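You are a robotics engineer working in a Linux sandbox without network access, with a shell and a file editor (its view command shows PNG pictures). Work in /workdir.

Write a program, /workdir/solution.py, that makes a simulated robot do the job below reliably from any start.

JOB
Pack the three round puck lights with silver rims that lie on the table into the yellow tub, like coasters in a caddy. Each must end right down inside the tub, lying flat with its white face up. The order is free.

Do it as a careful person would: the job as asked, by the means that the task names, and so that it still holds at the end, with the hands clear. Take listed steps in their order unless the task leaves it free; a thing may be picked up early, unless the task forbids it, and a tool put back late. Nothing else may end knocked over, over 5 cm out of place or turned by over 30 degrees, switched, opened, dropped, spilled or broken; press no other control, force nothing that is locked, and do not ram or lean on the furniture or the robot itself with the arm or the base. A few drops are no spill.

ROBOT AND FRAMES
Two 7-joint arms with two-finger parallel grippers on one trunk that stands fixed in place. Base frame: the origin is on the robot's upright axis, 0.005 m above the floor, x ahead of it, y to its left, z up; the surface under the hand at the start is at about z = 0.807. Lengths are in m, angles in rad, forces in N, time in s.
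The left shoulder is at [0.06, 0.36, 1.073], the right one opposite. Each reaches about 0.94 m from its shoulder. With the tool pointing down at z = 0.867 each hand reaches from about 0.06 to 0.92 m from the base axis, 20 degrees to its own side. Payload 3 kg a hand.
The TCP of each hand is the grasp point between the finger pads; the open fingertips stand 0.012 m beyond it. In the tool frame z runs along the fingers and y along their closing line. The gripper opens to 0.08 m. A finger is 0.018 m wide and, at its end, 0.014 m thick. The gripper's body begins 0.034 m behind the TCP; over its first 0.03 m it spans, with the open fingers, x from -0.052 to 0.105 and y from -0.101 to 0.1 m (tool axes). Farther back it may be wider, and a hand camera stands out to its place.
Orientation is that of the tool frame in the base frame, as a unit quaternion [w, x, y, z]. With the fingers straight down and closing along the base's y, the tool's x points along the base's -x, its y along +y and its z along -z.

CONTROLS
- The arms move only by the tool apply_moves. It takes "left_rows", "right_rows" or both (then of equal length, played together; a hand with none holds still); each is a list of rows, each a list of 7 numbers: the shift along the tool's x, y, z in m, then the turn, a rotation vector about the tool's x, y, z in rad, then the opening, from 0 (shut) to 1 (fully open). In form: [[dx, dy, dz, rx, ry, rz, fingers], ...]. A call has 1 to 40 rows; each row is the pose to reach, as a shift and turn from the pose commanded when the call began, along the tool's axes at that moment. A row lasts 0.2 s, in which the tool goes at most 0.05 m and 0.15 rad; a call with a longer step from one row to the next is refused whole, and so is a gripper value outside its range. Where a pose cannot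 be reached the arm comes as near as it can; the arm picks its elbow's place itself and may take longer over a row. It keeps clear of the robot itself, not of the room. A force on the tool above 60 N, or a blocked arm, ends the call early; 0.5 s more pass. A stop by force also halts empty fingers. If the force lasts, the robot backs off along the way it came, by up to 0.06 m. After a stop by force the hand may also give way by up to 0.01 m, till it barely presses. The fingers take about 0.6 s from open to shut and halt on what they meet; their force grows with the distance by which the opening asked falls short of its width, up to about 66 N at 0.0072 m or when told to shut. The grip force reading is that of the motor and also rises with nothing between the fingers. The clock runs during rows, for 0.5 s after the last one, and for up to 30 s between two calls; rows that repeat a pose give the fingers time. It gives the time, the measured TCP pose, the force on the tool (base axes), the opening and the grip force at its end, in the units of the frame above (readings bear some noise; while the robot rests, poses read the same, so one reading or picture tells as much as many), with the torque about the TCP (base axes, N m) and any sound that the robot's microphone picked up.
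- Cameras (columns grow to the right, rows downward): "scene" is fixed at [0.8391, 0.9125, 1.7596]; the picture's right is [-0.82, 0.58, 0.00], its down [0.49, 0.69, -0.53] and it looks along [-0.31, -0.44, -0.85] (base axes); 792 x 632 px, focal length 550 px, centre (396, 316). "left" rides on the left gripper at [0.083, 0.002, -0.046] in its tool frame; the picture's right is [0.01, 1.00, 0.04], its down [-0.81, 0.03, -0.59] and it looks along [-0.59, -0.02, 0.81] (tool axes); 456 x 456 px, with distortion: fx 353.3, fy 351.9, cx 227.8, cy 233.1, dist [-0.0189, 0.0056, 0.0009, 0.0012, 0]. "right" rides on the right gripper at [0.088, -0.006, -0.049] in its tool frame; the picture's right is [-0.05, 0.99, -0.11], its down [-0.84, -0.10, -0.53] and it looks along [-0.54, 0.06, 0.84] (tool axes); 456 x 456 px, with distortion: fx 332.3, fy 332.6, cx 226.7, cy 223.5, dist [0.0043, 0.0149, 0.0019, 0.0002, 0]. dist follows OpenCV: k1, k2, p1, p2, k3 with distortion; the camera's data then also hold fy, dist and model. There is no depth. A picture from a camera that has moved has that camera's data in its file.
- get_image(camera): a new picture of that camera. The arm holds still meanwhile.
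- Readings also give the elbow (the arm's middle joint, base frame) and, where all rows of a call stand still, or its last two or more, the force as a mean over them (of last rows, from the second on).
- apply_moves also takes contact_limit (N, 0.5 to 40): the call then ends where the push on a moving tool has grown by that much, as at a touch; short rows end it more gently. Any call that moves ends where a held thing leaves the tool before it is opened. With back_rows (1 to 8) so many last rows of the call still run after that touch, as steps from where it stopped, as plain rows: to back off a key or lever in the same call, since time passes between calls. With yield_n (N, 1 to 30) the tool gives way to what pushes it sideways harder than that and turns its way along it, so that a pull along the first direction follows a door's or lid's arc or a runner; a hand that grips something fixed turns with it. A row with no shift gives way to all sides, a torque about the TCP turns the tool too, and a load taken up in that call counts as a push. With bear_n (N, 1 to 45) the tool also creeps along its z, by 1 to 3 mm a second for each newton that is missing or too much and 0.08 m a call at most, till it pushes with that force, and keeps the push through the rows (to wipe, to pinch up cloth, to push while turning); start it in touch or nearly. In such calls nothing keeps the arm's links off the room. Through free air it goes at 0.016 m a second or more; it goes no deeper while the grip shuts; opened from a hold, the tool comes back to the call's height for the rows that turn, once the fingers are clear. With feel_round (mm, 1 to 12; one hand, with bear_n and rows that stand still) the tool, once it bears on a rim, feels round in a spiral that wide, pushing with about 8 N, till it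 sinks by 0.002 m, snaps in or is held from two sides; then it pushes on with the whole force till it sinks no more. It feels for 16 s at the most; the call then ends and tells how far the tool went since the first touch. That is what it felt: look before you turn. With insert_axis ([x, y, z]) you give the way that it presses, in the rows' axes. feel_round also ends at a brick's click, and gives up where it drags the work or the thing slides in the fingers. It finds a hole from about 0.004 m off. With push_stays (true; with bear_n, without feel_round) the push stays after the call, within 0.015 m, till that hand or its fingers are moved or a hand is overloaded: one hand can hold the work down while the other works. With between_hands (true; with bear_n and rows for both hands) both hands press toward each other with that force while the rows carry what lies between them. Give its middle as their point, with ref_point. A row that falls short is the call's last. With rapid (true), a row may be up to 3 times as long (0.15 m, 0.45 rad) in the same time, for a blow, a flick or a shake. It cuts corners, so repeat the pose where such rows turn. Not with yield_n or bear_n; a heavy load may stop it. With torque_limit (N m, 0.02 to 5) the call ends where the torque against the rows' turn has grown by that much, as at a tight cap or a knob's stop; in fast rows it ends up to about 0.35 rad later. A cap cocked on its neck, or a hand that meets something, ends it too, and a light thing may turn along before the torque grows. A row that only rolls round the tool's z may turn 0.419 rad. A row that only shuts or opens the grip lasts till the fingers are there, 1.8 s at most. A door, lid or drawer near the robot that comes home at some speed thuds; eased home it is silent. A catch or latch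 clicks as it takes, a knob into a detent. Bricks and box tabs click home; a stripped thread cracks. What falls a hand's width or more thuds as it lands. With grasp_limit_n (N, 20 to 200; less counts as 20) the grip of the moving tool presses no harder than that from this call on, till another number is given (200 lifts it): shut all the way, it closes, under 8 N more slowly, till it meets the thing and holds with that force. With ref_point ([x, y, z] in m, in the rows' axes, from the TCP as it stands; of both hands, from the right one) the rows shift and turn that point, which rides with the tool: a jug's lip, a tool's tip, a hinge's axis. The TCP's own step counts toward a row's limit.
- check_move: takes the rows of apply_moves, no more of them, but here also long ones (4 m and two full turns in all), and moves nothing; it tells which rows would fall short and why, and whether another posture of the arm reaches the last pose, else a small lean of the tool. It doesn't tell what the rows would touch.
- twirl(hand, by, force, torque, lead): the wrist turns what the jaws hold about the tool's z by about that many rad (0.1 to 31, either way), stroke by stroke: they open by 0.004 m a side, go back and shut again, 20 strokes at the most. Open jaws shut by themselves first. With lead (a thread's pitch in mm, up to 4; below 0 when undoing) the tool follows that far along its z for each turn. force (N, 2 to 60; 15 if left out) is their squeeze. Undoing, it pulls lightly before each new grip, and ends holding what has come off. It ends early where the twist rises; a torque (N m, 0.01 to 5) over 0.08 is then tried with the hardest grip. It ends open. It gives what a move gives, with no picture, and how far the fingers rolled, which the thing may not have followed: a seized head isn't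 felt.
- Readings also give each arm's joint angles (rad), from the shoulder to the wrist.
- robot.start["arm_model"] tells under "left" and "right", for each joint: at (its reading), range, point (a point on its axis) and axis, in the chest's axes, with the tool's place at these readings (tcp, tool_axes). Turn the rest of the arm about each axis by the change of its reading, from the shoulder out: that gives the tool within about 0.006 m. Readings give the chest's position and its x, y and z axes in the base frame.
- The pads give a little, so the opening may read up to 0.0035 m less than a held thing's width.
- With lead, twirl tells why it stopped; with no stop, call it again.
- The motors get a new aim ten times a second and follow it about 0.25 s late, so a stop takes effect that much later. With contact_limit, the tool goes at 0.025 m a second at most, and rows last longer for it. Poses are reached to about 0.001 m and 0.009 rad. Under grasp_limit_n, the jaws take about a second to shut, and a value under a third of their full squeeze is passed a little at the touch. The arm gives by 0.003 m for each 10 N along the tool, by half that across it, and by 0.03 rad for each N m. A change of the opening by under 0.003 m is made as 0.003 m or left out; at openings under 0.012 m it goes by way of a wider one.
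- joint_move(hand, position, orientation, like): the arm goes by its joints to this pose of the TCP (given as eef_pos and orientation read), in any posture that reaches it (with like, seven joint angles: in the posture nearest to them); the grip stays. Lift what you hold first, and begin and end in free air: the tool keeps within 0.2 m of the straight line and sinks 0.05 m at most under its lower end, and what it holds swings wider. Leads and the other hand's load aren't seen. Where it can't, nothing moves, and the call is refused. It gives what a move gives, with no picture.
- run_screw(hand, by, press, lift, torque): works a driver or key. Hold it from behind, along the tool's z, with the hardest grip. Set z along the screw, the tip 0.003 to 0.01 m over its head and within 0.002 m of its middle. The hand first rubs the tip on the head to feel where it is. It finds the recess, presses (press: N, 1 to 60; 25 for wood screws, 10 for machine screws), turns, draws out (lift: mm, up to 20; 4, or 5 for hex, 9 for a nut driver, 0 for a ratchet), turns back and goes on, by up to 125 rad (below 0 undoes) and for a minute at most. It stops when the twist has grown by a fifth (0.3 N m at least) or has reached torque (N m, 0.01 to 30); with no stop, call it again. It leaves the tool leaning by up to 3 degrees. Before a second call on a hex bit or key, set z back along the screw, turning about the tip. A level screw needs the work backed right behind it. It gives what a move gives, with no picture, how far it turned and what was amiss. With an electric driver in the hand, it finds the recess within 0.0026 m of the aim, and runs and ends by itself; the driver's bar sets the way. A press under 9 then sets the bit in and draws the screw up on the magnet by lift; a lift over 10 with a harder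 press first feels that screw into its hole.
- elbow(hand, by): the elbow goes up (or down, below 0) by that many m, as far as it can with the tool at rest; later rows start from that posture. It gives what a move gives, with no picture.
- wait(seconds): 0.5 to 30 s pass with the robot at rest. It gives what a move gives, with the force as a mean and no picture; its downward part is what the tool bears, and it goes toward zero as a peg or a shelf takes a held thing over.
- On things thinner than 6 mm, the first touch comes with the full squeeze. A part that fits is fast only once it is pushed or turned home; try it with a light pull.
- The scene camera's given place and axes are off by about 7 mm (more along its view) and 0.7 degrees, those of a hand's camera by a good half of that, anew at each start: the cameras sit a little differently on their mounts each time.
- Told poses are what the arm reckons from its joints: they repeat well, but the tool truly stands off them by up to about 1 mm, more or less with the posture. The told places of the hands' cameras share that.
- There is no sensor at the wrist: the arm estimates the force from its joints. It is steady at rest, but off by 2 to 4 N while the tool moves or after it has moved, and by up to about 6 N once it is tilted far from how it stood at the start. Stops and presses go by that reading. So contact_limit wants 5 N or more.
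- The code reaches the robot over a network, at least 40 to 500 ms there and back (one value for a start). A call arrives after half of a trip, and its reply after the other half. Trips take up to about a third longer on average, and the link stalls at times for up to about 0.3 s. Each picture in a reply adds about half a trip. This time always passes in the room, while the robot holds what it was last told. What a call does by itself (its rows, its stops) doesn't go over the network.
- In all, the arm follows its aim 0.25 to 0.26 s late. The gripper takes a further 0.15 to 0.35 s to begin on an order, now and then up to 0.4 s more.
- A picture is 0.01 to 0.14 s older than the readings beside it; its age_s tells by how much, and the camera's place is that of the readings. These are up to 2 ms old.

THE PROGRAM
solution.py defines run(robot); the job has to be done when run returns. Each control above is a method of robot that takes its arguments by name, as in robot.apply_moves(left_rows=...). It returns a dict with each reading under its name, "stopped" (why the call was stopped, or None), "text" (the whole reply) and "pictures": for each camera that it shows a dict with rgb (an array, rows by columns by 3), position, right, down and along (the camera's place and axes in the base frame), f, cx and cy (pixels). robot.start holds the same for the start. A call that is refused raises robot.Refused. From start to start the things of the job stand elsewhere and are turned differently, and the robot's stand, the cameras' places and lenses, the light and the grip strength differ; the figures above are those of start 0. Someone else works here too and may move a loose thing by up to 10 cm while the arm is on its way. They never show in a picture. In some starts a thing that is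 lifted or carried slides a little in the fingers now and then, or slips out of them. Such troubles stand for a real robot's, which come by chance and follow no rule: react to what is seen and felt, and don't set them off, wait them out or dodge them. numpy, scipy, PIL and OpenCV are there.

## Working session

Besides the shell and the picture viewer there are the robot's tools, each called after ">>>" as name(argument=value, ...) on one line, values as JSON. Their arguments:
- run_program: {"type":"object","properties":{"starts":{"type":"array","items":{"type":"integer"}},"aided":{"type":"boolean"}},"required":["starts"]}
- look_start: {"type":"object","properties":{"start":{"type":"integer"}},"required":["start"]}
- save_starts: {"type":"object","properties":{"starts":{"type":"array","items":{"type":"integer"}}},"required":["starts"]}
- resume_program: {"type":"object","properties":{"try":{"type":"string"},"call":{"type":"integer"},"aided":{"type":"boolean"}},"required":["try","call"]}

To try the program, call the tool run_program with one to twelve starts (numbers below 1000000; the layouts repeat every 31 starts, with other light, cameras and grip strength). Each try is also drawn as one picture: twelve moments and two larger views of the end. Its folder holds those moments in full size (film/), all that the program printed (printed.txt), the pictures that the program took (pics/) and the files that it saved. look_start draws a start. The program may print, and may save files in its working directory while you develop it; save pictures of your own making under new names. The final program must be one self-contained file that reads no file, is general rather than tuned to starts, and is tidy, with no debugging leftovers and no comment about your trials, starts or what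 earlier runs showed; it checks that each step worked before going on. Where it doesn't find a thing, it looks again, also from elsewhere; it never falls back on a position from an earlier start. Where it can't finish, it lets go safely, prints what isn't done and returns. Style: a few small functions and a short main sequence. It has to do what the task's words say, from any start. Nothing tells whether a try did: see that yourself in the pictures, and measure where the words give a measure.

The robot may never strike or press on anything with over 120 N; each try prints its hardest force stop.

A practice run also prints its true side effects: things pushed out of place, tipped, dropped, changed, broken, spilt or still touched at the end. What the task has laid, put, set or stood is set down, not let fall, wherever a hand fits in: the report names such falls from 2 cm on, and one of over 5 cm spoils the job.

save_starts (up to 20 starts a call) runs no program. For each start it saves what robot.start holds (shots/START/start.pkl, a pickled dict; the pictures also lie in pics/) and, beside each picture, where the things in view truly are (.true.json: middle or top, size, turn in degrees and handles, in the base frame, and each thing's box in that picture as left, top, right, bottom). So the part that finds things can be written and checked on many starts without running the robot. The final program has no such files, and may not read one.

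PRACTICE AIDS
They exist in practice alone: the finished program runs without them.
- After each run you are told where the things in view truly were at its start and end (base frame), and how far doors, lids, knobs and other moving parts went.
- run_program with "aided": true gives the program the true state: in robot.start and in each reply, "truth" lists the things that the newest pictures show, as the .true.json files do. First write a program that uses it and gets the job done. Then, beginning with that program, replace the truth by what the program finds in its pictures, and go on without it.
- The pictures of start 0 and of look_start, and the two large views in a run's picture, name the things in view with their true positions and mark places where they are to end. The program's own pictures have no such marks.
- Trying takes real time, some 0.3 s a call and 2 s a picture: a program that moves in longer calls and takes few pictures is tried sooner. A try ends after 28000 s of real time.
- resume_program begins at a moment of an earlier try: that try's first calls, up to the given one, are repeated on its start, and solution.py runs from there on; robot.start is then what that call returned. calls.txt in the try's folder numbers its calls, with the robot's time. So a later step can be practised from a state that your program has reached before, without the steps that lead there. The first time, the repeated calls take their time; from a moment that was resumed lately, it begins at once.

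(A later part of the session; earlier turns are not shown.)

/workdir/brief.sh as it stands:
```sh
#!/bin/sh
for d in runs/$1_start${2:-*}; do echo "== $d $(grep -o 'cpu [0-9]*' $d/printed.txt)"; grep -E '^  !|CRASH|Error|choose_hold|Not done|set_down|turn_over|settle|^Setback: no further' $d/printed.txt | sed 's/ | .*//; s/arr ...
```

>>> run_program(starts=[16,5,12], aided=true)

```text
start 16: the program ran to its end; ended at 302 s after 262 calls; force stops 0; side effects: none; picture: runs/019_start16/film.png
truly, at the start (base frame, m): puck light middle [0.476, -0.024, 0.935], turned 55.0 degrees; spare pot top [0.444, 0.331, 0.933], turned -127.0 degrees; puck light middle [0.664, 0.45, 0.935], turned -171.0 degrees; puck light middle [0.584, 0.701, 0.935], turned -2.0 degrees; yellow tub middle [0.444, 0.331, 0.966], turned -127.0 degrees; bar pull middle [0.479, 0.166, 0.947], turned -132.0 degrees; cabinet knob middle [0.49, 0.48, 0.943], turned -136.0 degrees; cabinet knob middle [0.515, 0.402, 0.943], turned -106.0 degrees; bar pull middle [0.616, 0.123, 0.934], turned -104.0 degrees; foam packing block middle [0.577, -0.04, 0.95]; cabinet knob middle [0.582, 0.436, 0.943], turned -89.0 degrees; cabinet knob middle [0.514, 0.581, 0.943], turned -73.0 degrees; cabinet knob middle [0.592, 0.521, 0.943], turned -102.0 degrees; label printer power button middle [0.769, -0.051, 1.016], slid to -0.0 (shut 0.0, open 0.002); puck lights drawer middle [0.828, 0.227, 1.208], slid to 0.0273 (shut 0.0, open 0.151); blue parts cabinet ninth drawer middle [0.856, 0.226, 1.042], slid to 0.0 (shut 0.0, open 0.151)
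truly, at the end (base frame, m): puck light middle [0.476, -0.024, 0.935], turned 55.0 degrees; spare pot top [0.444, 0.331, 0.933], turned -127.0 degrees; puck light middle [0.664, 0.45, 0.935], turned -171.0 degrees; puck light middle [0.379, 0.531, 0.935], turned -7.0 degrees; yellow tub middle [0.444, 0.331, 0.966], turned -127.0 degrees; cabinet knob middle [0.49, 0.48, 0.943], turned -136.0 degrees; cabinet knob middle [0.515, 0.402, 0.943], turned -106.0 degrees; cabinet knob middle [0.514, 0.581, 0.943], turned -73.0 degrees; cabinet knob middle [0.582, 0.436, 0.943], turned -89.0 degrees; cabinet knob middle [0.592, 0.521, 0.943], turned -102.0 degrees; bar pull middle [0.479, 0.166, 0.947], turned -132.0 degrees
truly, parts that move: label printer power button slides from 0 (shut) to 2 (open) mm: -0 at the start, -0 to -0 on the way, -0 at the end; puck lights drawer slides from 0 (shut) to 151 (open) mm: 27.3 at the start, 27.3 to 27.3 on the way, 27.3 at the end; blue parts cabinet ninth drawer slides from 0 (shut) to 151 (open) mm: 0 at the start, 0 to 0 on the way, 0 at the end; corner blocks drawer slides from 0 (shut) to 151 (open) mm: -0 at the start, -0 to -0 on the way, -0 at the end; long pulls drawer slides from 0 (shut) to 151 (open) mm: 0 at the start, 0 to 0 on the way, 0 at the end; driver bits drawer slides from 0 (shut) to 151 (open) mm: 0 at the start, 0 to 0 on the way, 0 at the end; blue parts cabinet twelfth drawer slides from 0 (shut) to 151 (open) mm: 0 at the start, 0 to 0 on the way, 0 at the end; black sticks drawer slides from 0 (shut) to 151 (open) mm: -0 at the start, -0 to -0 on the way, -0 at the end

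start 5: the program ran to its end; ended at 341 s after 297 calls; force stops 0; side effects: puck was dropped, not set down; puck light was let fall 6 cm into its place; picture: runs/019_start5/film.png
truly, at the start (base frame, m): puck light middle [0.39, 0.24, 0.937], turned 37.0 degrees; spare pot top [0.571, 0.155, 0.935], turned -144.0 degrees; puck light middle [0.346, 0.713, 0.937], turned 90.0 degrees; puck light middle [0.413, 0.587, 0.937], turned -96.0 degrees; yellow tub middle [0.571, 0.155, 0.967], turned -144.0 degrees; foam packing block middle [0.595, -0.095, 0.952]; cabinet knob middle [0.649, 0.61, 0.946], turned -42.0 degrees; puck lights drawer middle [0.873, 0.18, 1.214], slid to 0.0 (shut 0.0, open 0.153); bar pull middle [0.677, 0.246, 0.936], turned -101.0 degrees; label printer power button middle [0.789, -0.103, 1.019], slid to -0.0 (shut 0.0, open 0.002); switches drawer middle [0.873, 0.18, 1.13], slid to 0.0 (shut 0.0, open 0.153); cabinet knob middle [0.734, 0.524, 0.946], turned -110.0 degrees; bar pull middle [0.729, 0.223, 0.95], turned -92.0 degrees; cabinet knob middle [0.737, 0.588, 0.946], turned -105.0 degrees
truly, at the end (base frame, m): puck light middle [0.39, 0.24, 0.937], turned 37.0 degrees; spare pot top [0.571, 0.155, 0.935], turned -144.0 degrees; puck light middle [0.395, 0.469, 0.937], turned 54.0 degrees; puck light middle [0.524, 0.477, 0.937], turned -116.0 degrees
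truly, parts that move: puck lights drawer slides from 0 (shut) to 153 (open) mm: 0 at the start, 0 to 0 on the way, 0 at the end; label printer power button slides from 0 (shut) to 2 (open) mm: -0 at the start, -0 to -0 on the way, -0 at the end; switches drawer slides from 0 (shut) to 153 (open) mm: 0 at the start, 0 to 0 on the way, 0 at the end; long pulls drawer slides from 0 (shut) to 153 (open) mm: 0 at the start, 0 to 0 on the way, 0 at the end; blue parts cabinet ninth drawer slides from 0 (shut) to 153 (open) mm: 0 at the start, 0 to 0 on the way, 0 at the end; driver bits drawer slides from 0 (shut) to 153 (open) mm: 28.8 at the start, 28.8 to 28.8 on the way, 28.8 at the end; blue parts cabinet twelfth drawer slides from 0 (shut) to 153 (open) mm: 0 at the start, 0 to 0 on the way, 0 at the end; black sticks drawer slides from 0 (shut) to 153 (open) mm: -0 at the start, -0 to -0 on the way, -0 at the end

start 12: the program ran to its end; ended at 354 s after 278 calls; force stops 0; side effects: none; picture: runs/019_start12/film.png
truly, at the start (base frame, m): puck light middle [0.519, -0.758, 0.838], turned 64.0 degrees; spare pot top [0.525, -0.467, 0.835], turned 154.0 degrees; puck light middle [0.468, -0.133, 0.838], turned -171.0 degrees; puck light middle [0.696, 0.031, 0.838], turned -9.0 degrees; sixteenth concealed hinge arm middle [0.413, 0.004, 0.841], turned to -0.0 degrees (shut 0.0, open 95.0); concealed hinge middle [0.407, 0.055, 0.839], turned -83.0 degrees; twelfth concealed hinge arm middle [0.558, -0.026, 0.841], turned to -0.0 degrees (shut 0.0, open 95.0); fifteenth concealed hinge arm middle [0.47, 0.106, 0.841], turned to -0.0 degrees (shut 0.0, open 95.0); concealed hinge middle [0.569, 0.024, 0.839], turned -102.0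 degrees; cabinet knob middle [0.601, -0.087, 0.844], turned -66.0 degrees; eleventh concealed hinge arm middle [0.539, 0.114, 0.841], turned to -0.0 degrees (shut 0.0, open 95.0); concealed hinge middle [0.46, 0.157, 0.839], turned -79.0 degrees; yellow tub middle [0.525, -0.467, 0.863], turned 154.0 degrees; eighth concealed hinge arm middle [0.636, 0.017, 0.841], turned to -0.0 degrees (shut 0.0, open 95.0); concealed hinge middle [0.53, 0.164, 0.839], turned -79.0 degrees; concealed hinge middle [0.622, 0.067, 0.839], turned -74.0 degrees
truly, at the end (base frame, m): puck light middle [0.57, -0.788, 0.838], turned 65.0 degrees; puck light middle [0.468, -0.133, 0.838], turned -171.0 degrees; puck light middle [0.696, 0.031, 0.838], turned -9.0 degrees; yellow tub middle [0.525, -0.467, 0.863], turned 154.0 degrees; concealed hinge middle [0.449, 0.264, 0.839], turned -88.0 degrees; fourteenth concealed hinge arm middle [0.451, 0.212, 0.841], turned to -0.0 degrees (shut 0.0, open 95.0); tenth concealed hinge arm middle [0.519, 0.22, 0.841], turned to -0.0 degrees (shut 0.0, open 95.0)
truly, parts that move: sixteenth concealed hinge arm turns from 0 (shut) to 95 (open) degrees: -0 at the start, -0 to -0 on the way, -0 at the end; twelfth concealed hinge arm turns from 0 (shut) to 95 (open) degrees: -0 at the start, -0 to -0 on the way, -0 at the end; fifteenth concealed hinge arm turns from 0 (shut) to 95 (open) degrees: -0 at the start, -0 to -0 on the way, -0 at the end; eleventh concealed hinge arm turns from 0 (shut) to 95 (open) degrees: -0 at the start, -0 to -0 on the way, -0 at the end; eighth concealed hinge arm turns from 0 (shut) to 95 (open) degrees: -0 at the start, -0 to -0 on the way, -0 at the end; fourteenth concealed hinge arm turns from 0 (shut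) to 95 (open) degrees: -0 at the start, -0 to -0 on the way, -0 at the end; tenth concealed hinge arm turns from 0 (shut) to 95 (open) degrees: -0 at the start, -0 to -0 on the way, -0 at the end; long pulls drawer slides from 0 (shut) to 134 (open) mm: 25.3 at the start, 25.3 to 25.3 on the way, 25.3 at the end
```

```bash
cd /workdir && for d in runs/019_*; do echo == $d; grep -E "^  [>!] (stand_up|pinch|lay_in|pass_on|count_packed|draw_out)|CRASH|Error|^Setback|line " $d/printed.txt | sed "s/np.float64//; s/'table [0-9.]*'//; s/ T\[.*//" | cut -c1-175; done
```

```text
== runs/019_start12
  > count_packed #0-30 0.0 | P[0.519,-0.758,0.838] P[0.468,-0.133,0.838] P[0.696,0.031,0.838]
  > pass_on #44-69 (None, ) | P[0.553,-0.778,0.838] P[0.468,-0.133,0.838] P[0.696,0.031,0.838]
  > count_packed #69-78 0.0 | P[0.553,-0.778,0.838] P[0.468,-0.133,0.838] P[0.696,0.031,0.838]
  ! pass_on #92-101 there is no free place to stand a puck up | P[0.553,-0.778,0.838] P[0.468,-0.133,0.838] P[0.696,0.031,0.838]
Setback: there is no free place to stand a puck up
  > count_packed #101-110 0.0 | P[0.553,-0.778,0.838] P[0.468,-0.133,0.838] P[0.696,0.031,0.838]
  ! pass_on #124-133 there is no free place to stand a puck up | P[0.553,-0.778,0.838] P[0.468,-0.133,0.838] P[0.696,0.031,0.838]
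Setback: there is no free place to stand a puck up
  > count_packed #133-142 0.0 | P[0.553,-0.778,0.838] P[0.468,-0.133,0.838] P[0.696,0.031,0.838]
  > pass_on #156-181 (None, ) | P[0.57,-0.788,0.838] P[0.468,-0.133,0.838] P[0.696,0.031,0.838]
  > count_packed #181-190 0.0 | P[0.57,-0.788,0.838] P[0.468,-0.133,0.838] P[0.696,0.031,0.838]
  ! pass_on #204-213 there is no free place to stand a puck up | P[0.57,-0.788,0.838] P[0.468,-0.133,0.838] P[0.696,0.031,0.838]
Setback: there is no free place to stand a puck up
  > count_packed #213-222 0.0 | P[0.57,-0.788,0.838] P[0.468,-0.133,0.838] P[0.696,0.031,0.838]
  ! pass_on #236-245 there is no free place to stand a puck up | P[0.57,-0.788,0.838] P[0.468,-0.133,0.838] P[0.696,0.031,0.838]
Setback: there is no free place to stand a puck up
  > count_packed #245-254 0.0 | P[0.57,-0.788,0.838] P[0.468,-0.133,0.838] P[0.696,0.031,0.838]
  ! pass_on #268-277 there is no free place to stand a puck up | P[0.57,-0.788,0.838] P[0.468,-0.133,0.838] P[0.696,0.031,0.838]
Setback: there is no free place to stand a puck up
== runs/019_start16
  > count_packed #0-30 0.0 | P[0.476,-0.024,0.935] P[0.664,0.45,0.935] P[0.584,0.701,0.935]
  > pass_on #44-69 (None, ) | P[0.476,-0.024,0.935] P[0.664,0.45,0.935] P[0.379,0.531,0.935]
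  > count_packed #69-78 0.0 | P[0.476,-0.024,0.935] P[0.664,0.45,0.935] P[0.379,0.531,0.935]
  ! pass_on #92-101 there is no free place to stand a puck up | P[0.476,-0.024,0.935] P[0.664,0.45,0.935] P[0.379,0.531,0.935]
Setback: there is no free place to stand a puck up
  > count_packed #101-110 0.0 | P[0.476,-0.024,0.935] P[0.664,0.45,0.935] P[0.379,0.531,0.935]
  ! pass_on #124-133 there is no free place to stand a puck up | P[0.476,-0.024,0.935] P[0.664,0.45,0.935] P[0.379,0.531,0.935]
Setback: there is no free place to stand a puck up
  > count_packed #133-142 0.0 | P[0.476,-0.024,0.935] P[0.664,0.45,0.935] P[0.379,0.531,0.935]
  ! pass_on #156-165 there is no free place to stand a puck up | P[0.476,-0.024,0.935] P[0.664,0.45,0.935] P[0.379,0.531,0.935]
Setback: there is no free place to stand a puck up
  > count_packed #165-174 1.4000000000000006 | P[0.476,-0.024,0.935] P[0.664,0.45,0.935] P[0.379,0.531,0.935]
  ! pass_on #188-197 there is no free place to stand a puck up | P[0.476,-0.024,0.935] P[0.664,0.45,0.935] P[0.379,0.531,0.935]
Setback: there is no free place to stand a puck up
  > count_packed #197-206 0.0 | P[0.476,-0.024,0.935] P[0.664,0.45,0.935] P[0.379,0.531,0.935]
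  ! pass_on #220-229 there is no free place to stand a puck up | P[0.476,-0.024,0.935] P[0.664,0.45,0.935] P[0.379,0.531,0.935]
Setback: there is no free place to stand a puck up
  > count_packed #229-238 1.3000000000000003 | P[0.476,-0.024,0.935] P[0.664,0.45,0.935] P[0.379,0.531,0.935]
  ! pass_on #252-261 there is no free place to stand a puck up | P[0.476,-0.024,0.935] P[0.664,0.45,0.935] P[0.379,0.531,0.935]
Setback: there is no free place to stand a puck up
== runs/019_start5
  > count_packed #0-30 0.0 | P[0.39,0.24,0.937] P[0.346,0.713,0.937] P[0.413,0.587,0.937]
  > pass_on #44-69 (None, ) | P[0.39,0.24,0.937] P[0.489,0.479,0.937] P[0.413,0.587,0.937]
  > count_packed #69-78 0.0 | P[0.39,0.24,0.937] P[0.489,0.479,0.937] P[0.413,0.587,0.937]
  ! pass_on #92-106 no puck is seen near [0.49 0.48 0.94] | P[0.39,0.24,0.937] P[0.395,0.469,0.937] P[0.413,0.587,0.937]
Setback: no puck is seen near [0.49 0.48 0.94]
  > count_packed #107-116 0.0 | P[0.39,0.24,0.937] P[0.395,0.469,0.937] P[0.413,0.587,0.937]
  > pass_on #130-155 (None, ) | P[0.39,0.24,0.937] P[0.395,0.469,0.937] P[0.523,0.475,0.937]
  > count_packed #155-164 0.0 | P[0.39,0.24,0.937] P[0.395,0.469,0.937] P[0.523,0.475,0.937]
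  ! pass_on #178-199 stopped in row 5 (left hand): the held thing left the tool; the commanded pose is now the measured one | P[0.39,0.24,0.937] P[0.395,0.469,0.937] P[0.524,0
Setback: stopped in row 5 (left hand): the held thing left the tool; the commanded pose is now the measured one
  > count_packed #200-209 0.0 | P[0.39,0.24,0.937] P[0.395,0.469,0.937] P[0.524,0.477,0.937]
  ! pass_on #223-232 there is no free place to stand a puck up | P[0.39,0.24,0.937] P[0.395,0.469,0.937] P[0.524,0.477,0.937]
Setback: there is no free place to stand a puck up
  > count_packed #232-241 0.0 | P[0.39,0.24,0.937] P[0.395,0.469,0.937] P[0.524,0.477,0.937]
  ! pass_on #255-264 there is no free place to stand a puck up | P[0.39,0.24,0.937] P[0.395,0.469,0.937] P[0.524,0.477,0.937]
Setback: there is no free place to stand a puck up
  > count_packed #264-273 0.0 | P[0.39,0.24,0.937] P[0.395,0.469,0.937] P[0.524,0.477,0.937]
  ! pass_on #287-296 there is no free place to stand a puck up | P[0.39,0.24,0.937] P[0.395,0.469,0.937] P[0.524,0.477,0.937]
Setback: there is no free place to stand a puck up
```

```bash
cd /workdir && ls && wc -l main.py main_v3.py debug_tail.py && cat main.py
```

```text
brief.sh
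debug_tail.py
exp_rel.py
exp_rel2.py
exp_rel3.py
exp_rel4.py
exp_tilt.py
explib.py
jstat.py
main.py
main_v1.py
main_v2.py
main_v3.py
mk.sh
mont.py
pics
relstat.py
rp.py
runs
shots
show.py
show2.py
solution.py
start0
t_cost.py
t_count.py
t_count2.py
t_count3.py
t_front.py
t_held.py
t_map.py
t_mask.py
t_mouth.py
t_polar.py
t_rel.py
t_slid.py
t_stackview.py
t_tub.py
tl.py
tubset.py
v
vis.py
  779 main.py
  730 main_v3.py
   52 debug_tail.py
 1561 total
"""Pack the three puck lights, white face up, into the yellow tub.

The scene camera gives rough places, the hand cameras exact ones. Fingers that hold a puck
across its rim do not fit into the tub. So each puck is stood on its edge, pinched by its
faces, lowered onto the tub's floor or the stack, and laid over there.
A hand's pose is [x, y, z, yaw, lean, roll]; lean points the fingers ahead, roll to the left.
"""
from contextlib import contextmanager, suppress
from dataclasses import dataclass, replace
from functools import cached_property
from itertools import product

import cv2
import numpy as np
from numpy.linalg import norm
from scipy import ndimage
from scipy.optimize import least_squares
from scipy.spatial.transform import Rotation

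PUCKS = 3
ROUNDS = 30
PUCK_HEIGHT = 0.37      # in puck radii
PUCK_RADIUS = 0.7       # in tub radii
TUB_HEIGHT = 1.42       # in tub radii
TUB_DEPTH = 1.33        # in tub radii
CLUTTER_HEIGHT = 0.042  # loose things on the table are no taller
TRAVEL_HEIGHT = 0.115   # over the table
EASY_REACH = 0.23       # an upright hand works this far off the middle of its reach
TIP_GAP = 0.003         # between fingertips and table in a grip across the rim
PINCH = 0.008           # how far below a standing puck's top the TCP pinches it
STAND_LEAN = np.radians(26)
LAY_ROLL = np.radians(27)
UP = np.array([0, 0, 1.0, 0, 0, 0])
FINGERS_DOWN = Rotation.from_euler("Y", np.pi)
TURNS = np.radians(np.arange(-100, 101, 10))     # yaws, from the line shoulder to target
FACINGS = np.radians(np.arange(-65, 65.1, 0.5))  # ways in which the cabinets may lie

# Wanted views: turn, lean, angle between the line of sight and the fingers, distance.
WIDE_VIEW = (0, 0, 30, 0.45)
FAR_VIEWS = [(-25, 0, 28, 0.36), (25, 0, 28, 0.36)]
NEAR_VIEWS = [(0, 20, 28, 0.30), (-40, 0, 36, 0.22), (40, 0, 20, 0.20), (0, -10, 25, 0.20)]
TUB_VIEWS = [(-70, -10, 26, 0.15), (0, -10, 20, 0.15), (70, -10, 26, 0.15)]

# The hand as balls (x, y, z, radius) in the tool frame.
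FINGERS = [(0, s * y, z, r) for s in (-1, 1)
           for y, z, r in ((0.047, 0.005, 0.011), (0.051, -0.009, 0.012), (0.057, -0.024, 0.014))]
HAND = ([(0, y, -0.057, 0.026) for y in np.linspace(-0.08, 0.08, 9)]
        + [(0, y, -0.1, 0.036) for y in np.linspace(-0.07, 0.07, 5)]
        + [(0, 0, z, 0.052) for z in (-0.14, -0.2, -0.26)]
        + [(-0.032, 0, -0.055, 0.024), (0.092, 0, -0.062, 0.022), (0.06, 0, -0.09, 0.015)])


class Setback(Exception):
    """A step did not work out."""


def ramp(x, low, high):
    return np.clip((x - low) / (high - low), 0, 1)


def unit(vectors):
    return vectors / norm(vectors, axis=-1, keepdims=True)


def ring(count):
    turn = np.arange(count) * 2 * np.pi / count
    return np.c_[np.cos(turn), np.sin(turn), np.zeros(count)]


def grid(centre, half, cell):
    """Level grid of points around centre."""
    x, y = (np.arange(-h, h, cell) for h in np.broadcast_to(half, 2))
    return np.stack(np.broadcast_arrays(x[:, None], y, 0.0), -1) + centre


def risk(gap, wanted, least, weight):
    """Cost of a gap: none while it is as wide as wanted, endless below the least."""
    return np.where(gap > least, weight * ramp(gap, wanted, least), np.inf)


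def attitude(poses):
    return Rotation.from_euler("ZYX", poses[..., 3:] * [1, -1, 1]) * FINGERS_DOWN


def make_poses(places, yaw=0.0, lean=0.0, roll=0.0):
    return np.stack(np.broadcast_arrays(*np.moveaxis(places, -1, 0), yaw, lean, roll), -1)


def drawn_back(poses, distance):
    """The poses moved back along the fingers."""
    return poses - make_poses(attitude(poses).apply([0, 0, distance]))


# ---------------------------------------------------------------- seeing

class Mount:
    """How far a camera sits off its told place and axes, and how well that is known."""

    def __init__(self):
        self.error = np.zeros(6)
        self.trust = np.diag(1 / np.repeat([0.003, 0.006], 3))


class Picture:
    """An undistorted picture. on_table is a point near which it shows the table's colour."""

    def __init__(self, data, mount, on_table):
        self.mount, self.on_table = mount, np.array(on_table)
        self.told_place = np.array(data["position"], float)
        self.told_axes = Rotation.from_matrix(np.c_[data["right"], data["down"], data["along"]])
        self.lens = np.array([[data["f"], 0, data["cx"]], [0, data.get("fy", data["f"]), data["cy"]], [0, 0, 1]])
        rgb = np.asarray(data["rgb"], np.float32)
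        maps = cv2.initUndistortRectifyMap(self.lens, np.array(data.get("dist", [0] * 5), float), None,
                                           self.lens, rgb.shape[1::-1], cv2.CV_32FC1)
        rgb = cv2.remap(rgb, *maps, cv2.INTER_LINEAR, borderMode=cv2.BORDER_REPLICATE)
        r, g, b = cv2.split(np.log(cv2.GaussianBlur(rgb, (0, 0), 1.0) + 8))
        self.red, self.yellow, self.light = r - g, g - b, (r + g + b) / 3

    def camera(self, error=None):
        error = self.mount.error if error is None else error
        return (self.told_place + self.told_axes.apply(error[:3]),
                (self.told_axes * Rotation.from_rotvec(error[3:])).as_matrix())

    def project(self, points, error=None):
        place, axes = self.camera(error)
        seen = (points - place) @ axes @ self.lens.T
        return seen[..., :2] / np.maximum(seen[..., 2:], 1e-6)

    def sample(self, layer, points, outside=np.nan):
        u, v = np.moveaxis(self.project(points), -1, 0)
        return ndimage.map_coordinates(layer, [v, u], np.float32, order=1, cval=outside)

    @cached_property
    def tint(self):
        """Redness and yellowness beyond the table's, which takes out the colour cast."""
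        spots = grid(self.on_table, 0.8, 0.005).reshape(-1, 3)
        weights = (norm(spots - self.on_table, axis=1) ** 2 + 0.01) ** -3
        red, yellow = (self.sample(layer, spots, 0) for layer in (self.red, self.yellow))
        counts, reds, yellows = np.histogram2d(red, yellow, 40, [[0.1, 0.5], [0.2, 0.7]], weights=weights)
        i, j = ndimage.maximum_position(ndimage.gaussian_filter(counts, 2.5, mode="constant"))
        return self.red - float(reds[i:i + 2].mean()), self.yellow - float(yellows[j:j + 2].mean())

    @cached_property
    def bare(self):
        """Where bare table shows. Shiny sides mirror it, so edges beside a thing count to the thing."""
        red, yellow = (cv2.GaussianBlur(layer, (0, 0), 1.0) for layer in self.tint)
        warm, hue = red + yellow, 1.4 * red - 0.8 * yellow
        odd = ndimage.binary_opening(np.hypot(warm / np.where(warm > 0, 0.26, 0.2), hue / 0.13) > 1, iterations=3)
        edges = np.hypot(*np.gradient(cv2.GaussianBlur(cv2.medianBlur(self.light, 5), (0, 0), 1.0))) > 0.045
        things = odd | edges & ndimage.binary_dilation(odd, iterations=18)
        return ~(things | ndimage.binary_closing(things, iterations=4))

    def line_votes(self):
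        """For each of FACINGS, how much long straight edge runs level and square to it."""
        grey = np.clip((self.light - 2) * 70, 0, 255).astype(np.uint8)
        ends = cv2.createLineSegmentDetector().detect(grey)[0].reshape(-1, 2, 2)
        rays = np.insert(ends, 2, 1, axis=2) @ np.linalg.inv(self.lens).T @ self.camera()[1].T
        x, y, _ = np.cross(rays[:, 0], rays[:, 1]).T
        lengths = np.maximum(norm(ends[:, 0] - ends[:, 1], axis=1) - 30, 0)
        return np.exp(-(np.sin(FACINGS[:, None] - np.arctan2(y, x)) / 0.04) ** 2) @ lengths


@dataclass
class Kind:
    """How a round thing shows: its mask in a picture, its radii and how much of its outline counts."""
    name: str
    mask: callable
    radii: tuple
    far_side_only: bool
    least_score: float
    noise: float


PUCK = Kind("puck", lambda p: ramp(-sum(p.tint), 0.08, 0.3), (0.027, 0.042), False, 0.6, 0.0003)
TUB = Kind("tub", lambda p: ramp(p.tint[1], 0.12, 0.5), (0.034, 0.066), True, 0.35, 0.0007)
ROUGH_TUB = Kind("tub", lambda p: ramp(p.yellow, 0.65, 1.0), (0.036, 0.062), True, 0.2, 0.01)
MOUTH = Kind("tub's mouth", lambda p: -1.5 * p.light, (0.034, 0.062), False, 0.3, 0.001)


@dataclass
class Disc:
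    """A level circle: a puck's top or the tub's rim."""
    centre: np.ndarray
    radius: float
    score: float = 1.0


def find_discs(picture, kind, around, half, cell=0.002):
    """Circles of this kind on the level plane through around, the most complete first."""
    spots = grid(around, half, cell)
    flat = picture.sample(kind.mask(picture), spots)
    gx, gy = (np.nan_to_num(ndimage.gaussian_filter(flat, 1.0, order, truncate=2.5)) for order in ((1, 0), (0, 1)))
    size = np.hypot(gx, gy) + 1e-6
    strength = np.minimum(size / 0.25, 1)
    if kind.far_side_only:
        away = unit(spots[..., :2] - picture.told_place[:2])
        strength *= (gx * away[..., 0] + gy * away[..., 1]) / size < 0.5
    ways = ring(32)[:, :2].astype(np.float32)
    edges = [strength * ramp(-(gx * x + gy * y) / size, 0.88, 0.97) for x, y in ways]
    radii = np.arange(*kind.radii, cell / 2)
    scores = np.array([sum(np.roll(edge, -np.rint(way * r / cell).astype(int), (0, 1))
                           for edge, way in zip(edges, ways)) for r in radii]) / len(ways)
    best = scores.max(0)
    peaks = np.argwhere((best > 0.2) & (best == ndimage.maximum_filter(best, int(0.08 / cell))))
    discs = [Disc(spots[i, j], radii[scores[:, i, j].argmax()], best[i, j]) for i, j in peaks]
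    return sorted(discs, key=lambda disc: -disc.score)


def trace(picture, kind, disc):
    """The disc fitted closely to its outline in the picture."""
    ways = ring(96)
    if kind.far_side_only:
        ways = ways[ways[:, :2] @ unit(disc.centre[:2] - picture.told_place[:2]) > -0.4]
    radii = disc.radius + np.linspace(-0.005, 0.005, 51)
    spokes = disc.centre + ways[:, None] * radii[:, None]
    drop = np.nan_to_num(-ndimage.gaussian_filter1d(picture.sample(kind.mask(picture), spokes), 3, order=1))
    outline = spokes[np.arange(len(ways)), drop.argmax(1), :2][drop.max(1) >= 0.4 * drop.max()]
    fit = least_squares(lambda c: norm(outline - c[:2], axis=1) - c[2], [*disc.centre[:2], disc.radius],
                        loss="cauchy", f_scale=0.0007)
    return Disc(np.r_[fit.x[:2], disc.centre[2]], fit.x[2], disc.score)


def spot(picture, kind, around, within=0.16):
    """The disc of this kind nearest to a place, taken to lie at that height."""
    discs = [d for d in find_discs(picture, kind, around, within + 0.06)
             if d.score > kind.least_score and norm(d.centre - around) < within]
    if not discs:
        raise Setback(f"no {kind.name} is seen near {np.round(around, 2)}")
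    return trace(picture, kind, min(discs, key=lambda d: norm(d.centre - around) - 0.3 * d.score))


def triangulate(pictures, discs, kind):
    """One disc from its sightings by one hand camera; also refines that camera's mount."""
    mount, guess = pictures[0].mount, discs[-1].centre
    pixels = [p.project(d.centre) for p, d in zip(pictures, discs)]
    weights = [norm(guess - p.told_place) / p.lens[0, 0] / kind.noise for p in pictures]

    def misses(x):
        rays = [(p.project(x[:3], x[3:]) - pixel) * w for p, pixel, w in zip(pictures, pixels, weights)]
        return np.concatenate([*rays, mount.trust @ (x[3:] - mount.error), (x[:3] - guess) / 0.1])

    fit = least_squares(misses, np.r_[guess, mount.error], x_scale=0.001)
    if fit.cost > 25:
        raise Setback(f"the views of the {kind.name} disagree")
    spread = np.linalg.inv(fit.jac.T @ fit.jac)[3:, 3:]
    mount.error, mount.trust = fit.x[3:], np.linalg.cholesky(np.linalg.inv(spread)).T
    heights = [p.camera()[0][2] for p in pictures]
    radii = [d.radius * (h - fit.x[2]) / (h - d.centre[2]) for h, d in zip(heights, discs)]
    return Disc(fit.x[:3], np.median(radii))


def stack_height(pictures, tub):
    """How many pucks high the top one lies in the tub; 0 unless its whole outline shows level."""
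    radius = PUCK_RADIUS * tub.radius
    counts = np.arange(0.3, 3.8, 0.1)
    fits = []
    for count in counts:
        depth = TUB_DEPTH * tub.radius - count * PUCK_HEIGHT * radius
        middles = grid(tub.centre - [0, 0, depth], 0.013, 0.0008).reshape(-1, 1, 3)
        steps = [p.sample(p.light, middles + (radius - 0.002) * ring(32), 0)
                 - p.sample(p.light, middles + radius * ring(32), 0) for p in pictures]
        shares = ramp(np.array(steps), 0.03, 0.2).mean(2)
        fits.append(shares[:, shares.sum(0).argmax()])
    fits = np.array(fits)
    best = fits.mean(1) > fits.mean(1).max() - 0.03
    return counts[best].mean() if fits[best].max() > 0.9 else 0.0


# ---------------------------------------------------------------- the workplace

class Bench:
    """What is known of the workplace: the table's height, the tub and the cabinets' front."""

    def __init__(self, height):
        self.height = height
        self.tub = None
        self.ahead, self.front = np.array([1.0, 0, 0]), 2.0

    def under(self, point):
        return np.r_[point[:2], self.height]

    def find_cabinets(self, pictures):
        """Their front runs with the drawers' and the table's edges, where the bare table ends."""
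        facing = FACINGS[sum(picture.line_votes() for picture in pictures).argmax()]
        self.ahead = np.array([np.cos(facing), np.sin(facing), 0])
        spots = grid([0.7, 0, self.height], (0.6, 1.2), 0.005)
        seen = np.max([p.sample(p.bare.astype(np.float32), spots, -1) for p in pictures], 0)
        table = ndimage.binary_opening(seen > 0.5, iterations=5)
        covered = ndimage.binary_opening(abs(seen) < 0.5, iterations=8)
        onward = np.dstack(np.gradient(ndimage.gaussian_filter(covered.astype(float), 3))) + 1e-9
        border = covered & ndimage.binary_dilation(table, iterations=2) & (unit(onward) @ self.ahead[:2] > 0.9)
        depths = spots[border] @ self.ahead
        if len(depths) > 20:
            close = abs(depths - depths[:, None]) < 0.05
            self.front = np.percentile(depths[close[close.sum(1).argmax()]], 35)

    def risk(self, centres, radii):
        """Cost of balls by their nearness to the tub and to the cabinets, whose drawers may be ajar."""
        cost = risk(self.front - centres @ self.ahead - radii, 0.075, 0.01, 8)
        if self.tub:
            off = centres - self.tub.centre
            beside = np.maximum(norm(off[..., :2], axis=-1) - self.tub.radius, 0)
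            cost += risk(np.hypot(beside, np.maximum(off[..., 2], 0)) - radii, 0.02, 0.003, 3)
        return cost


class Clutter:
    """The low things around a puck: space counts as free where some picture shows table through it."""
< truncated lines 356-493 >
...s).clip(0, 4))]

    def go_above_best(self, poses, costs, by=0.0):
        """Travel to above the cheapest pose that is in reach; gives that pose."""
        for pose in poses[np.argsort(costs)[:min(25, np.isfinite(costs).sum())]]:
            way = self.route(self.above(pose + by * UP))
            if self.reaches(np.vstack([way, pose])):
                self.move(way)
                return pose
        raise Setback(f"the {self.side} hand finds no clear pose")

    def rise(self, by=0.0):
        goal = self.above(self.pose + by * UP)
        if goal[2] > self.pose[2] + 0.005:
            self.move([self.pose + 0.35 * (goal - self.pose) * UP, goal], step=0.025)

    def let_go(self):
        if self.fingers < 1:
            self.grip(1.0)
        with suppress(Setback):
            self.rise()

    def park(self):
        if norm(self.pose - self.home) > 0.03:
            with suppress(Setback):
                self.move(self.route(self.home))


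def use(arms, place, then=None):
    """The arm that best reaches the place and, if possible, the next one; the other arm makes way."""
    def effort(arm):
        later = 0 if then is None else min(arm.effort(then), EASY_REACH)
        return max(arm.effort(place), later) + 0.05 * arm.effort(place)

    arm, other = sorted(arms, key=effort)
    other.park()
    return arm


# ---------------------------------------------------------------- finding

def view(arm, target, turn, lean, sight, distance):
    """A picture of the target from the clear pose nearest to the wanted view."""
    options = np.array(list(product(TURNS, np.radians([-10, 0, 10, 20, 30]), distance + np.arange(5) * 0.04)))
    poses = make_poses(target, arm.heading(target) + options[:, 0], options[:, 1])
    line = np.array([-np.sin(np.radians(sight)), 0, np.cos(np.radians(sight))])
    poses[:, :3] -= attitude(poses).apply(arm.eye + options[:, 2:] * line)
    costs = abs(options - [np.radians(turn), np.radians(lean), distance]) @ [1.5, 1.5, 5]
    costs += arm.strain(poses) + 3 * arm.risk(poses, arm.bench)
    arm.go_above_best(poses, np.where(poses[:, 2] > arm.bench.height + TRAVEL_HEIGHT, costs, np.inf))
    return arm.look(target)


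def survey(arm, kind, guess, views):
    """Locate a disc from several sides; gives it and the pictures."""
    pictures, discs = [], []
    for wanted in views:
        pictures.append(view(arm, guess, *wanted))
        discs.append(spot(pictures[-1], kind, guess))
        guess = discs[-1].centre
    return triangulate(pictures, discs, kind), pictures


def sightings(arms, kind, height):
    """Places where such a disc may be: by the scene camera, then by hand cameras all along the table."""
    bench = arms[0].bench
    middle = bench.under(bench.tub.centre if bench.tub else [0.6, 0])
    lift = np.array([0, 0, height])
    for arm in arms:
        arm.park()
    picture = Picture(arms[0].robot.get_image(camera="scene")["pictures"]["scene"], Mount(), middle)
    discs = find_discs(picture, kind, bench.under([0.6, 0]) + lift, (0.5, 1.15), 0.003)
    yield from (disc.centre for disc in discs[:6] if disc.score > 0.6 * kind.least_score)
    middle += bench.ahead * (min(bench.front, 0.95) - 0.25 - middle @ bench.ahead)
    for aside in (0, 0.3, 0.6, -0.3, -0.6):
        place = middle + aside * np.cross([0, 0, 1], bench.ahead)
        with suppress(Setback):
            discs = find_discs(view(use(arms, place), place, *WIDE_VIEW), kind, place + lift, 0.4, 0.003)
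            yield from (disc.centre for disc in discs if disc.score > 0.8 * kind.least_score)


def find_tub(arms, bench):
    """Locate the tub, and with it the table's height and the cabinets."""
    for guess in sightings(arms, ROUGH_TUB, 0.07):
        seen = [Picture(a.robot.start["pictures"][a.side], a.mount, bench.under(guess)) for a in arms]
        bench.find_cabinets(seen)
        with suppress(Setback):
            arm = use(arms, guess)
            for views in (FAR_VIEWS, NEAR_VIEWS):
                tub, pictures = survey(arm, TUB, guess, views)
                guess, bench.height = tub.centre, tub.centre[2] - TUB_HEIGHT * tub.radius
                seen += pictures
                bench.find_cabinets(seen)
            return tub
    raise Setback("the tub is not found")


def find_puck(arms, bench):
    """A puck outside the tub that a hand can get at: that arm, the puck and what lies around it."""
    for guess in sightings(arms, PUCK, 0.012):
        if norm((guess - bench.tub.centre)[:2]) > 1.3 * bench.tub.radius:
            with suppress(Setback):
                arm = use(arms, guess, bench.tub.centre)
                return arm, *survey(arm, PUCK, guess, NEAR_VIEWS)
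    raise Setback("no further puck is found within reach")


def count_packed(arms, bench):
    """Look into the tub, wherever it stands now; gives the height of the stack in pucks."""
    guess = (bench.tub or find_tub(arms, bench)).centre
    bench.tub = None
    bench.tub, pictures = survey(use(arms, guess), TUB, guess, TUB_VIEWS)
    return stack_height(pictures, bench.tub)


# ---------------------------------------------------------------- handling

def tip_depth(lean):
    """How far the fingertips reach below the TCP."""
    return 0.0125 * np.cos(lean) + 0.009 * abs(np.sin(lean))


def poses_at(arm, point, leans):
    """Poses with the fingertips at the point, and their costs: upright and unturned ones are cheapest."""
    turn, lean = np.array(list(product(TURNS, np.radians(leans)))).T
    poses = make_poses(point, arm.heading(point) + turn, lean) + np.outer(tip_depth(lean), UP)
    return poses, arm.strain(poses) + 2 * abs(lean) + 0.3 * abs(turn)


@dataclass
class Hold:
    """Poses in which to take hold of a puck; with a shift, it is to be drawn that way, not gripped."""
    poses: np.ndarray
    costs: np.ndarray
    shift: np.ndarray = None


def grips(arm, centre, clutter):
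    poses, costs = poses_at(arm, arm.bench.under(centre), (0, 10, 18, 24, 30))
    costs += arm.risk(poses, arm.bench) + np.maximum(arm.risk(poses, clutter), arm.risk(poses + 0.012 * UP, clutter))
    return Hold(poses, costs)


def upended(poses, puck, angle):
    """Where gripping poses go as the puck turns up by the angle with its low edge at the table."""
    height = tip_depth(STAND_LEAN) + TIP_GAP
    ahead = (height - PUCK_HEIGHT * puck.radius / 2) * np.sin(angle)
    up = height * (np.cos(angle) - 1) + puck.radius * np.sin(angle)
    return poses + make_poses(Rotation.from_euler("Z", poses[..., 3:4]).apply([ahead, 0, up]), lean=-angle)


def stands(arm, place, puck, clutter):
    """The grips from which there is room to turn a puck at that place up on its edge."""
    turns = TURNS[abs(TURNS) > 0.8]
    poses = make_poses(arm.bench.under(place), arm.heading(place) + turns, STAND_LEAN) + tip_depth(STAND_LEAN) * UP
    sweep = np.vstack([upended(poses, puck, angle) for angle in np.radians([0, 30, 60, 90])])
    costs = arm.strain(sweep) + arm.risk(sweep, arm.bench) + arm.risk(sweep, clutter)
    return Hold(poses, costs.reshape(4, -1).max(0) + 1.5 * abs(abs(turns) - 1.7))


def draws(arm, puck, clutter):
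    """Ways to draw the puck over the table, each with its cost and that of the grip that follows."""
    middle = puck.centre - [0, 0, PUCK_HEIGHT * puck.radius / 2]
    for way, length in product(ring(24), (0.02, 0.035, 0.05, 0.08, 0.11)):
        shift, goal = make_poses(way * length), puck.centre + way * length
        lead = middle + (puck.radius - 0.005) * ring(24)[ring(24) @ way > -0.1]
        bumps = 2 * clutter.risk(np.linspace(lead + 0.006 * way, lead + length * way, 12), 0.002).max()
        if bumps < np.inf:
            poses, costs = poses_at(arm, puck.centre + 0.55 * puck.radius * way, (0, 15, 25, 32, 38))
            costs += np.max([arm.strain(on) + arm.risk(on, arm.bench, HAND) + arm.risk(on, clutter, HAND)
                             for on in np.linspace(poses, poses + shift, 2 + int(length / 0.03))], 0)
            then = min(grips(arm, goal, clutter).costs.min(), 20 + 30 * norm(goal - arm.home[:3]))
            yield 0.4 * costs.min() + bumps + 10 * length + then, Hold(poses, costs, shift)


def choose_hold(arm, puck, pictures):
    """Grip the puck where it lies, unless it is much easier to get at a little way off."""
    grip = grips(arm, puck.centre, Clutter(arm.bench, pictures, puck))
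    if grip.costs.min() < 4:
        return grip
    for wanted in FAR_VIEWS:
        with suppress(Setback):
            pictures.append(view(arm, arm.bench.under(0.72 * puck.centre + 0.28 * arm.home[:3]), *wanted))
    clutter = Clutter(arm.bench, pictures, puck)
    grip = grips(arm, puck.centre, clutter)
    cost, hold = min([(grip.costs.min() - 8, grip), *draws(arm, puck, clutter)], key=lambda plan: plan[0])
    if cost == np.inf:
        raise Setback("a puck lies where the hand cannot get at it")
    return hold


def draw_out(arm, puck, hold):
    """Draw the puck over the table with shut fingertips."""
    pose = arm.go_above_best(hold.poses, hold.costs)
    spot(arm.look(puck.centre), PUCK, puck.centre, within=0.008)
    arm.grip(0.0)
    arm.creep(pose + 0.02 * UP)
    arm.touch_down(pose)
    arm.follow(arm.pose - 0.0015 * UP + np.outer([0, 1], hold.shift), step=0.004)
    arm.rise()


def pick(arm, puck, hold):
    """Grip the puck across its rim with the fingertips just off the table; gives that pose."""
    pose = arm.go_above_best(hold.poses, hold.costs)
    spot(arm.look(puck.centre), PUCK, puck.centre, within=0.006)
    arm.creep(pose + 0.035 * UP)
    spot(arm.look(puck.centre), PUCK, puck.centre, within=0.008)
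    arm.creep(pose + 0.02 * UP)
    arm.touch_down(pose)
    table = arm.pose[2] - tip_depth(pose[4])
    arm.move(np.r_[pose[:2], arm.pose[2] + TIP_GAP, pose[3:]])
    if not arm.grasp(2 * puck.radius):
        raise Setback("the fingers missed the puck")
    arm.bench.height = table
    return arm.pose


def set_down(arm, pose):
    arm.creep(pose + 0.02 * UP)
    arm.touch_down(pose, play=0.015)
    arm.let_go()


@contextmanager
def carrying(arm, puck, hold):
    """Pick the puck up, and put it back if what follows goes wrong."""
    pose = pick(arm, puck, hold)
    try:
        yield pose
    except Setback:
        with suppress(Setback):
            if arm.grasp(2 * puck.radius):
                arm.rise()
                arm.move(arm.route(arm.above(pose)))
        if arm.grasp(2 * puck.radius):
            set_down(arm, pose)
        raise


def pass_on(arm, puck, hold, packer):
    """Move the puck to a free place where the packing arm can stand it up."""
    middle = arm.bench.under((puck.centre + arm.bench.tub.centre) / 2)
    clutter = Clutter(arm.bench, [view(arm, middle, *wanted) for wanted in FAR_VIEWS + [WIDE_VIEW]], puck)
    places = grid(middle, 0.3, 0.015).reshape(-1, 3)
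    costs = 3 * clutter.risk(places, puck.radius + 0.01) + risk(EASY_REACH - packer.effort(places), 0.08, 0.015, 3)
    places, costs = places[costs < np.inf], costs[costs < np.inf]
    costs += [2 * stands(packer, place, puck, clutter).costs.min() + norm(place - puck.centre) for place in places]
    if not np.isfinite(costs).any():
        raise Setback("there is no free place to stand a puck up")
    with carrying(arm, puck, hold) as pose:
        poses = make_poses(places, arm.heading(places), pose[4]) + (pose[2] - middle[2]) * UP
        costs += arm.strain(poses) + arm.risk(poses, arm.bench) + arm.risk(poses, clutter)
        arm.rise()
        set_down(arm, arm.go_above_best(poses, costs))


def stand_up(arm, puck, hold):
    """Turn the puck up on its edge and let go; gives the yaw in which its top then faces."""
    pose = pick(arm, puck, hold)
    sweep = np.array([upended(pose, puck, angle) for angle in np.radians(np.arange(0, 91, 10))])
    arm.move(sweep + 0.012 * UP, step=0.01)
    arm.touch_down(sweep[-1], play=0.01)
    arm.grip(1.0)
    arm.move(arm.pose + 0.09 * UP, step=0.01)
    return pose[3]


def pinch(arm, puck, facing):
    """Take the standing puck by its faces; gives the side (1 left, -1 right) that faces that way."""
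    side = np.sign(facing - arm.heading(puck.centre))
    pose = make_poses(arm.bench.under(puck.centre), facing - side * np.pi / 2) + (2 * puck.radius - PINCH) * UP
    arm.move(arm.route(pose + 0.06 * UP))
    arm.look(puck.centre)
    arm.creep(pose)
    if not arm.grasp(PUCK_HEIGHT * puck.radius):
        raise Setback("the puck does not stand where it was put")
    return side


def lay_in(arm, puck, side, packed):
    """Lower the pinched puck aslant till its low edge rests in the tub, and draw the fingers away."""
    tub, thickness = arm.bench.tub, PUCK_HEIGHT * puck.radius
    floor = (TUB_HEIGHT - TUB_DEPTH) * tub.radius + packed * thickness
    height = floor + puck.radius * np.cos(LAY_ROLL) + thickness / 2 * np.sin(LAY_ROLL)
    middles = make_poses(arm.bench.under(tub.centre), arm.heading(tub.centre) + TURNS, 0, side * LAY_ROLL)
    poses = drawn_back(middles + height * UP, puck.radius - PINCH)
    clear = TUB_HEIGHT * tub.radius + 0.025
    arm.rise(clear)
    costs = arm.strain(poses) + arm.risk(poses + 0.08 * UP, arm.bench) + 0.3 * abs(TURNS)
    pose = arm.go_above_best(poses, costs, by=clear - floor)
    arm.look(tub.centre)
    arm.creep(pose + 0.025 * UP)
    arm.touch_down(pose, play=0.018)
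    across = side * 0.3 * puck.radius * np.array([-np.sin(pose[3]), np.cos(pose[3]), 0])
    arm.move(arm.pose + 0.001 * UP + make_poses(np.outer([0, 1], across)), step=0.003)
    arm.look(tub.centre)
    arm.grip((thickness + 0.006) / 0.08)
    arm.move(drawn_back(arm.pose, 0.04), step=0.005)
    arm.look(tub.centre)
    arm.rise()


def advance(arms, bench, packed):
    """Bring one puck a step on: out of a tight place, to a free place, or into the tub."""
    arm, puck, pictures = find_puck(arms, bench)
    packer = min(arms, key=lambda a: (max(a.effort(bench.tub.centre), EASY_REACH), a is not arm))
    hold = stands(arm, puck.centre, puck, Clutter(bench, pictures, puck))
    if arm is packer and hold.costs.min() < 3.5:
        lay_in(arm, puck, pinch(arm, puck, stand_up(arm, puck, hold)), packed)
    elif (hold := choose_hold(arm, puck, pictures)).shift is None:
        pass_on(arm, puck, hold, packer)
    else:
        draw_out(arm, puck, hold)


def run(robot):
    bench = Bench((robot.start["left_eef_pos"][2] + robot.start["right_eef_pos"][2]) / 2 - 0.3)
    arms = [Arm(robot, side, bench) for side in ("left", "right")]
    packed = 0
    for _ in range(7):
        try:
            packed = round(count_packed(arms, bench))
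            if packed >= PUCKS:
                break
            advance(arms, bench, packed)
        except Setback as setback:
            print("Setback:", setback)
        for arm in arms:
            arm.let_go()
    for arm in arms:
        arm.park()
    if packed != PUCKS:
        print(f"Not done: {packed} of {PUCKS} puck lights are seen to lie flat in the tub.")
```

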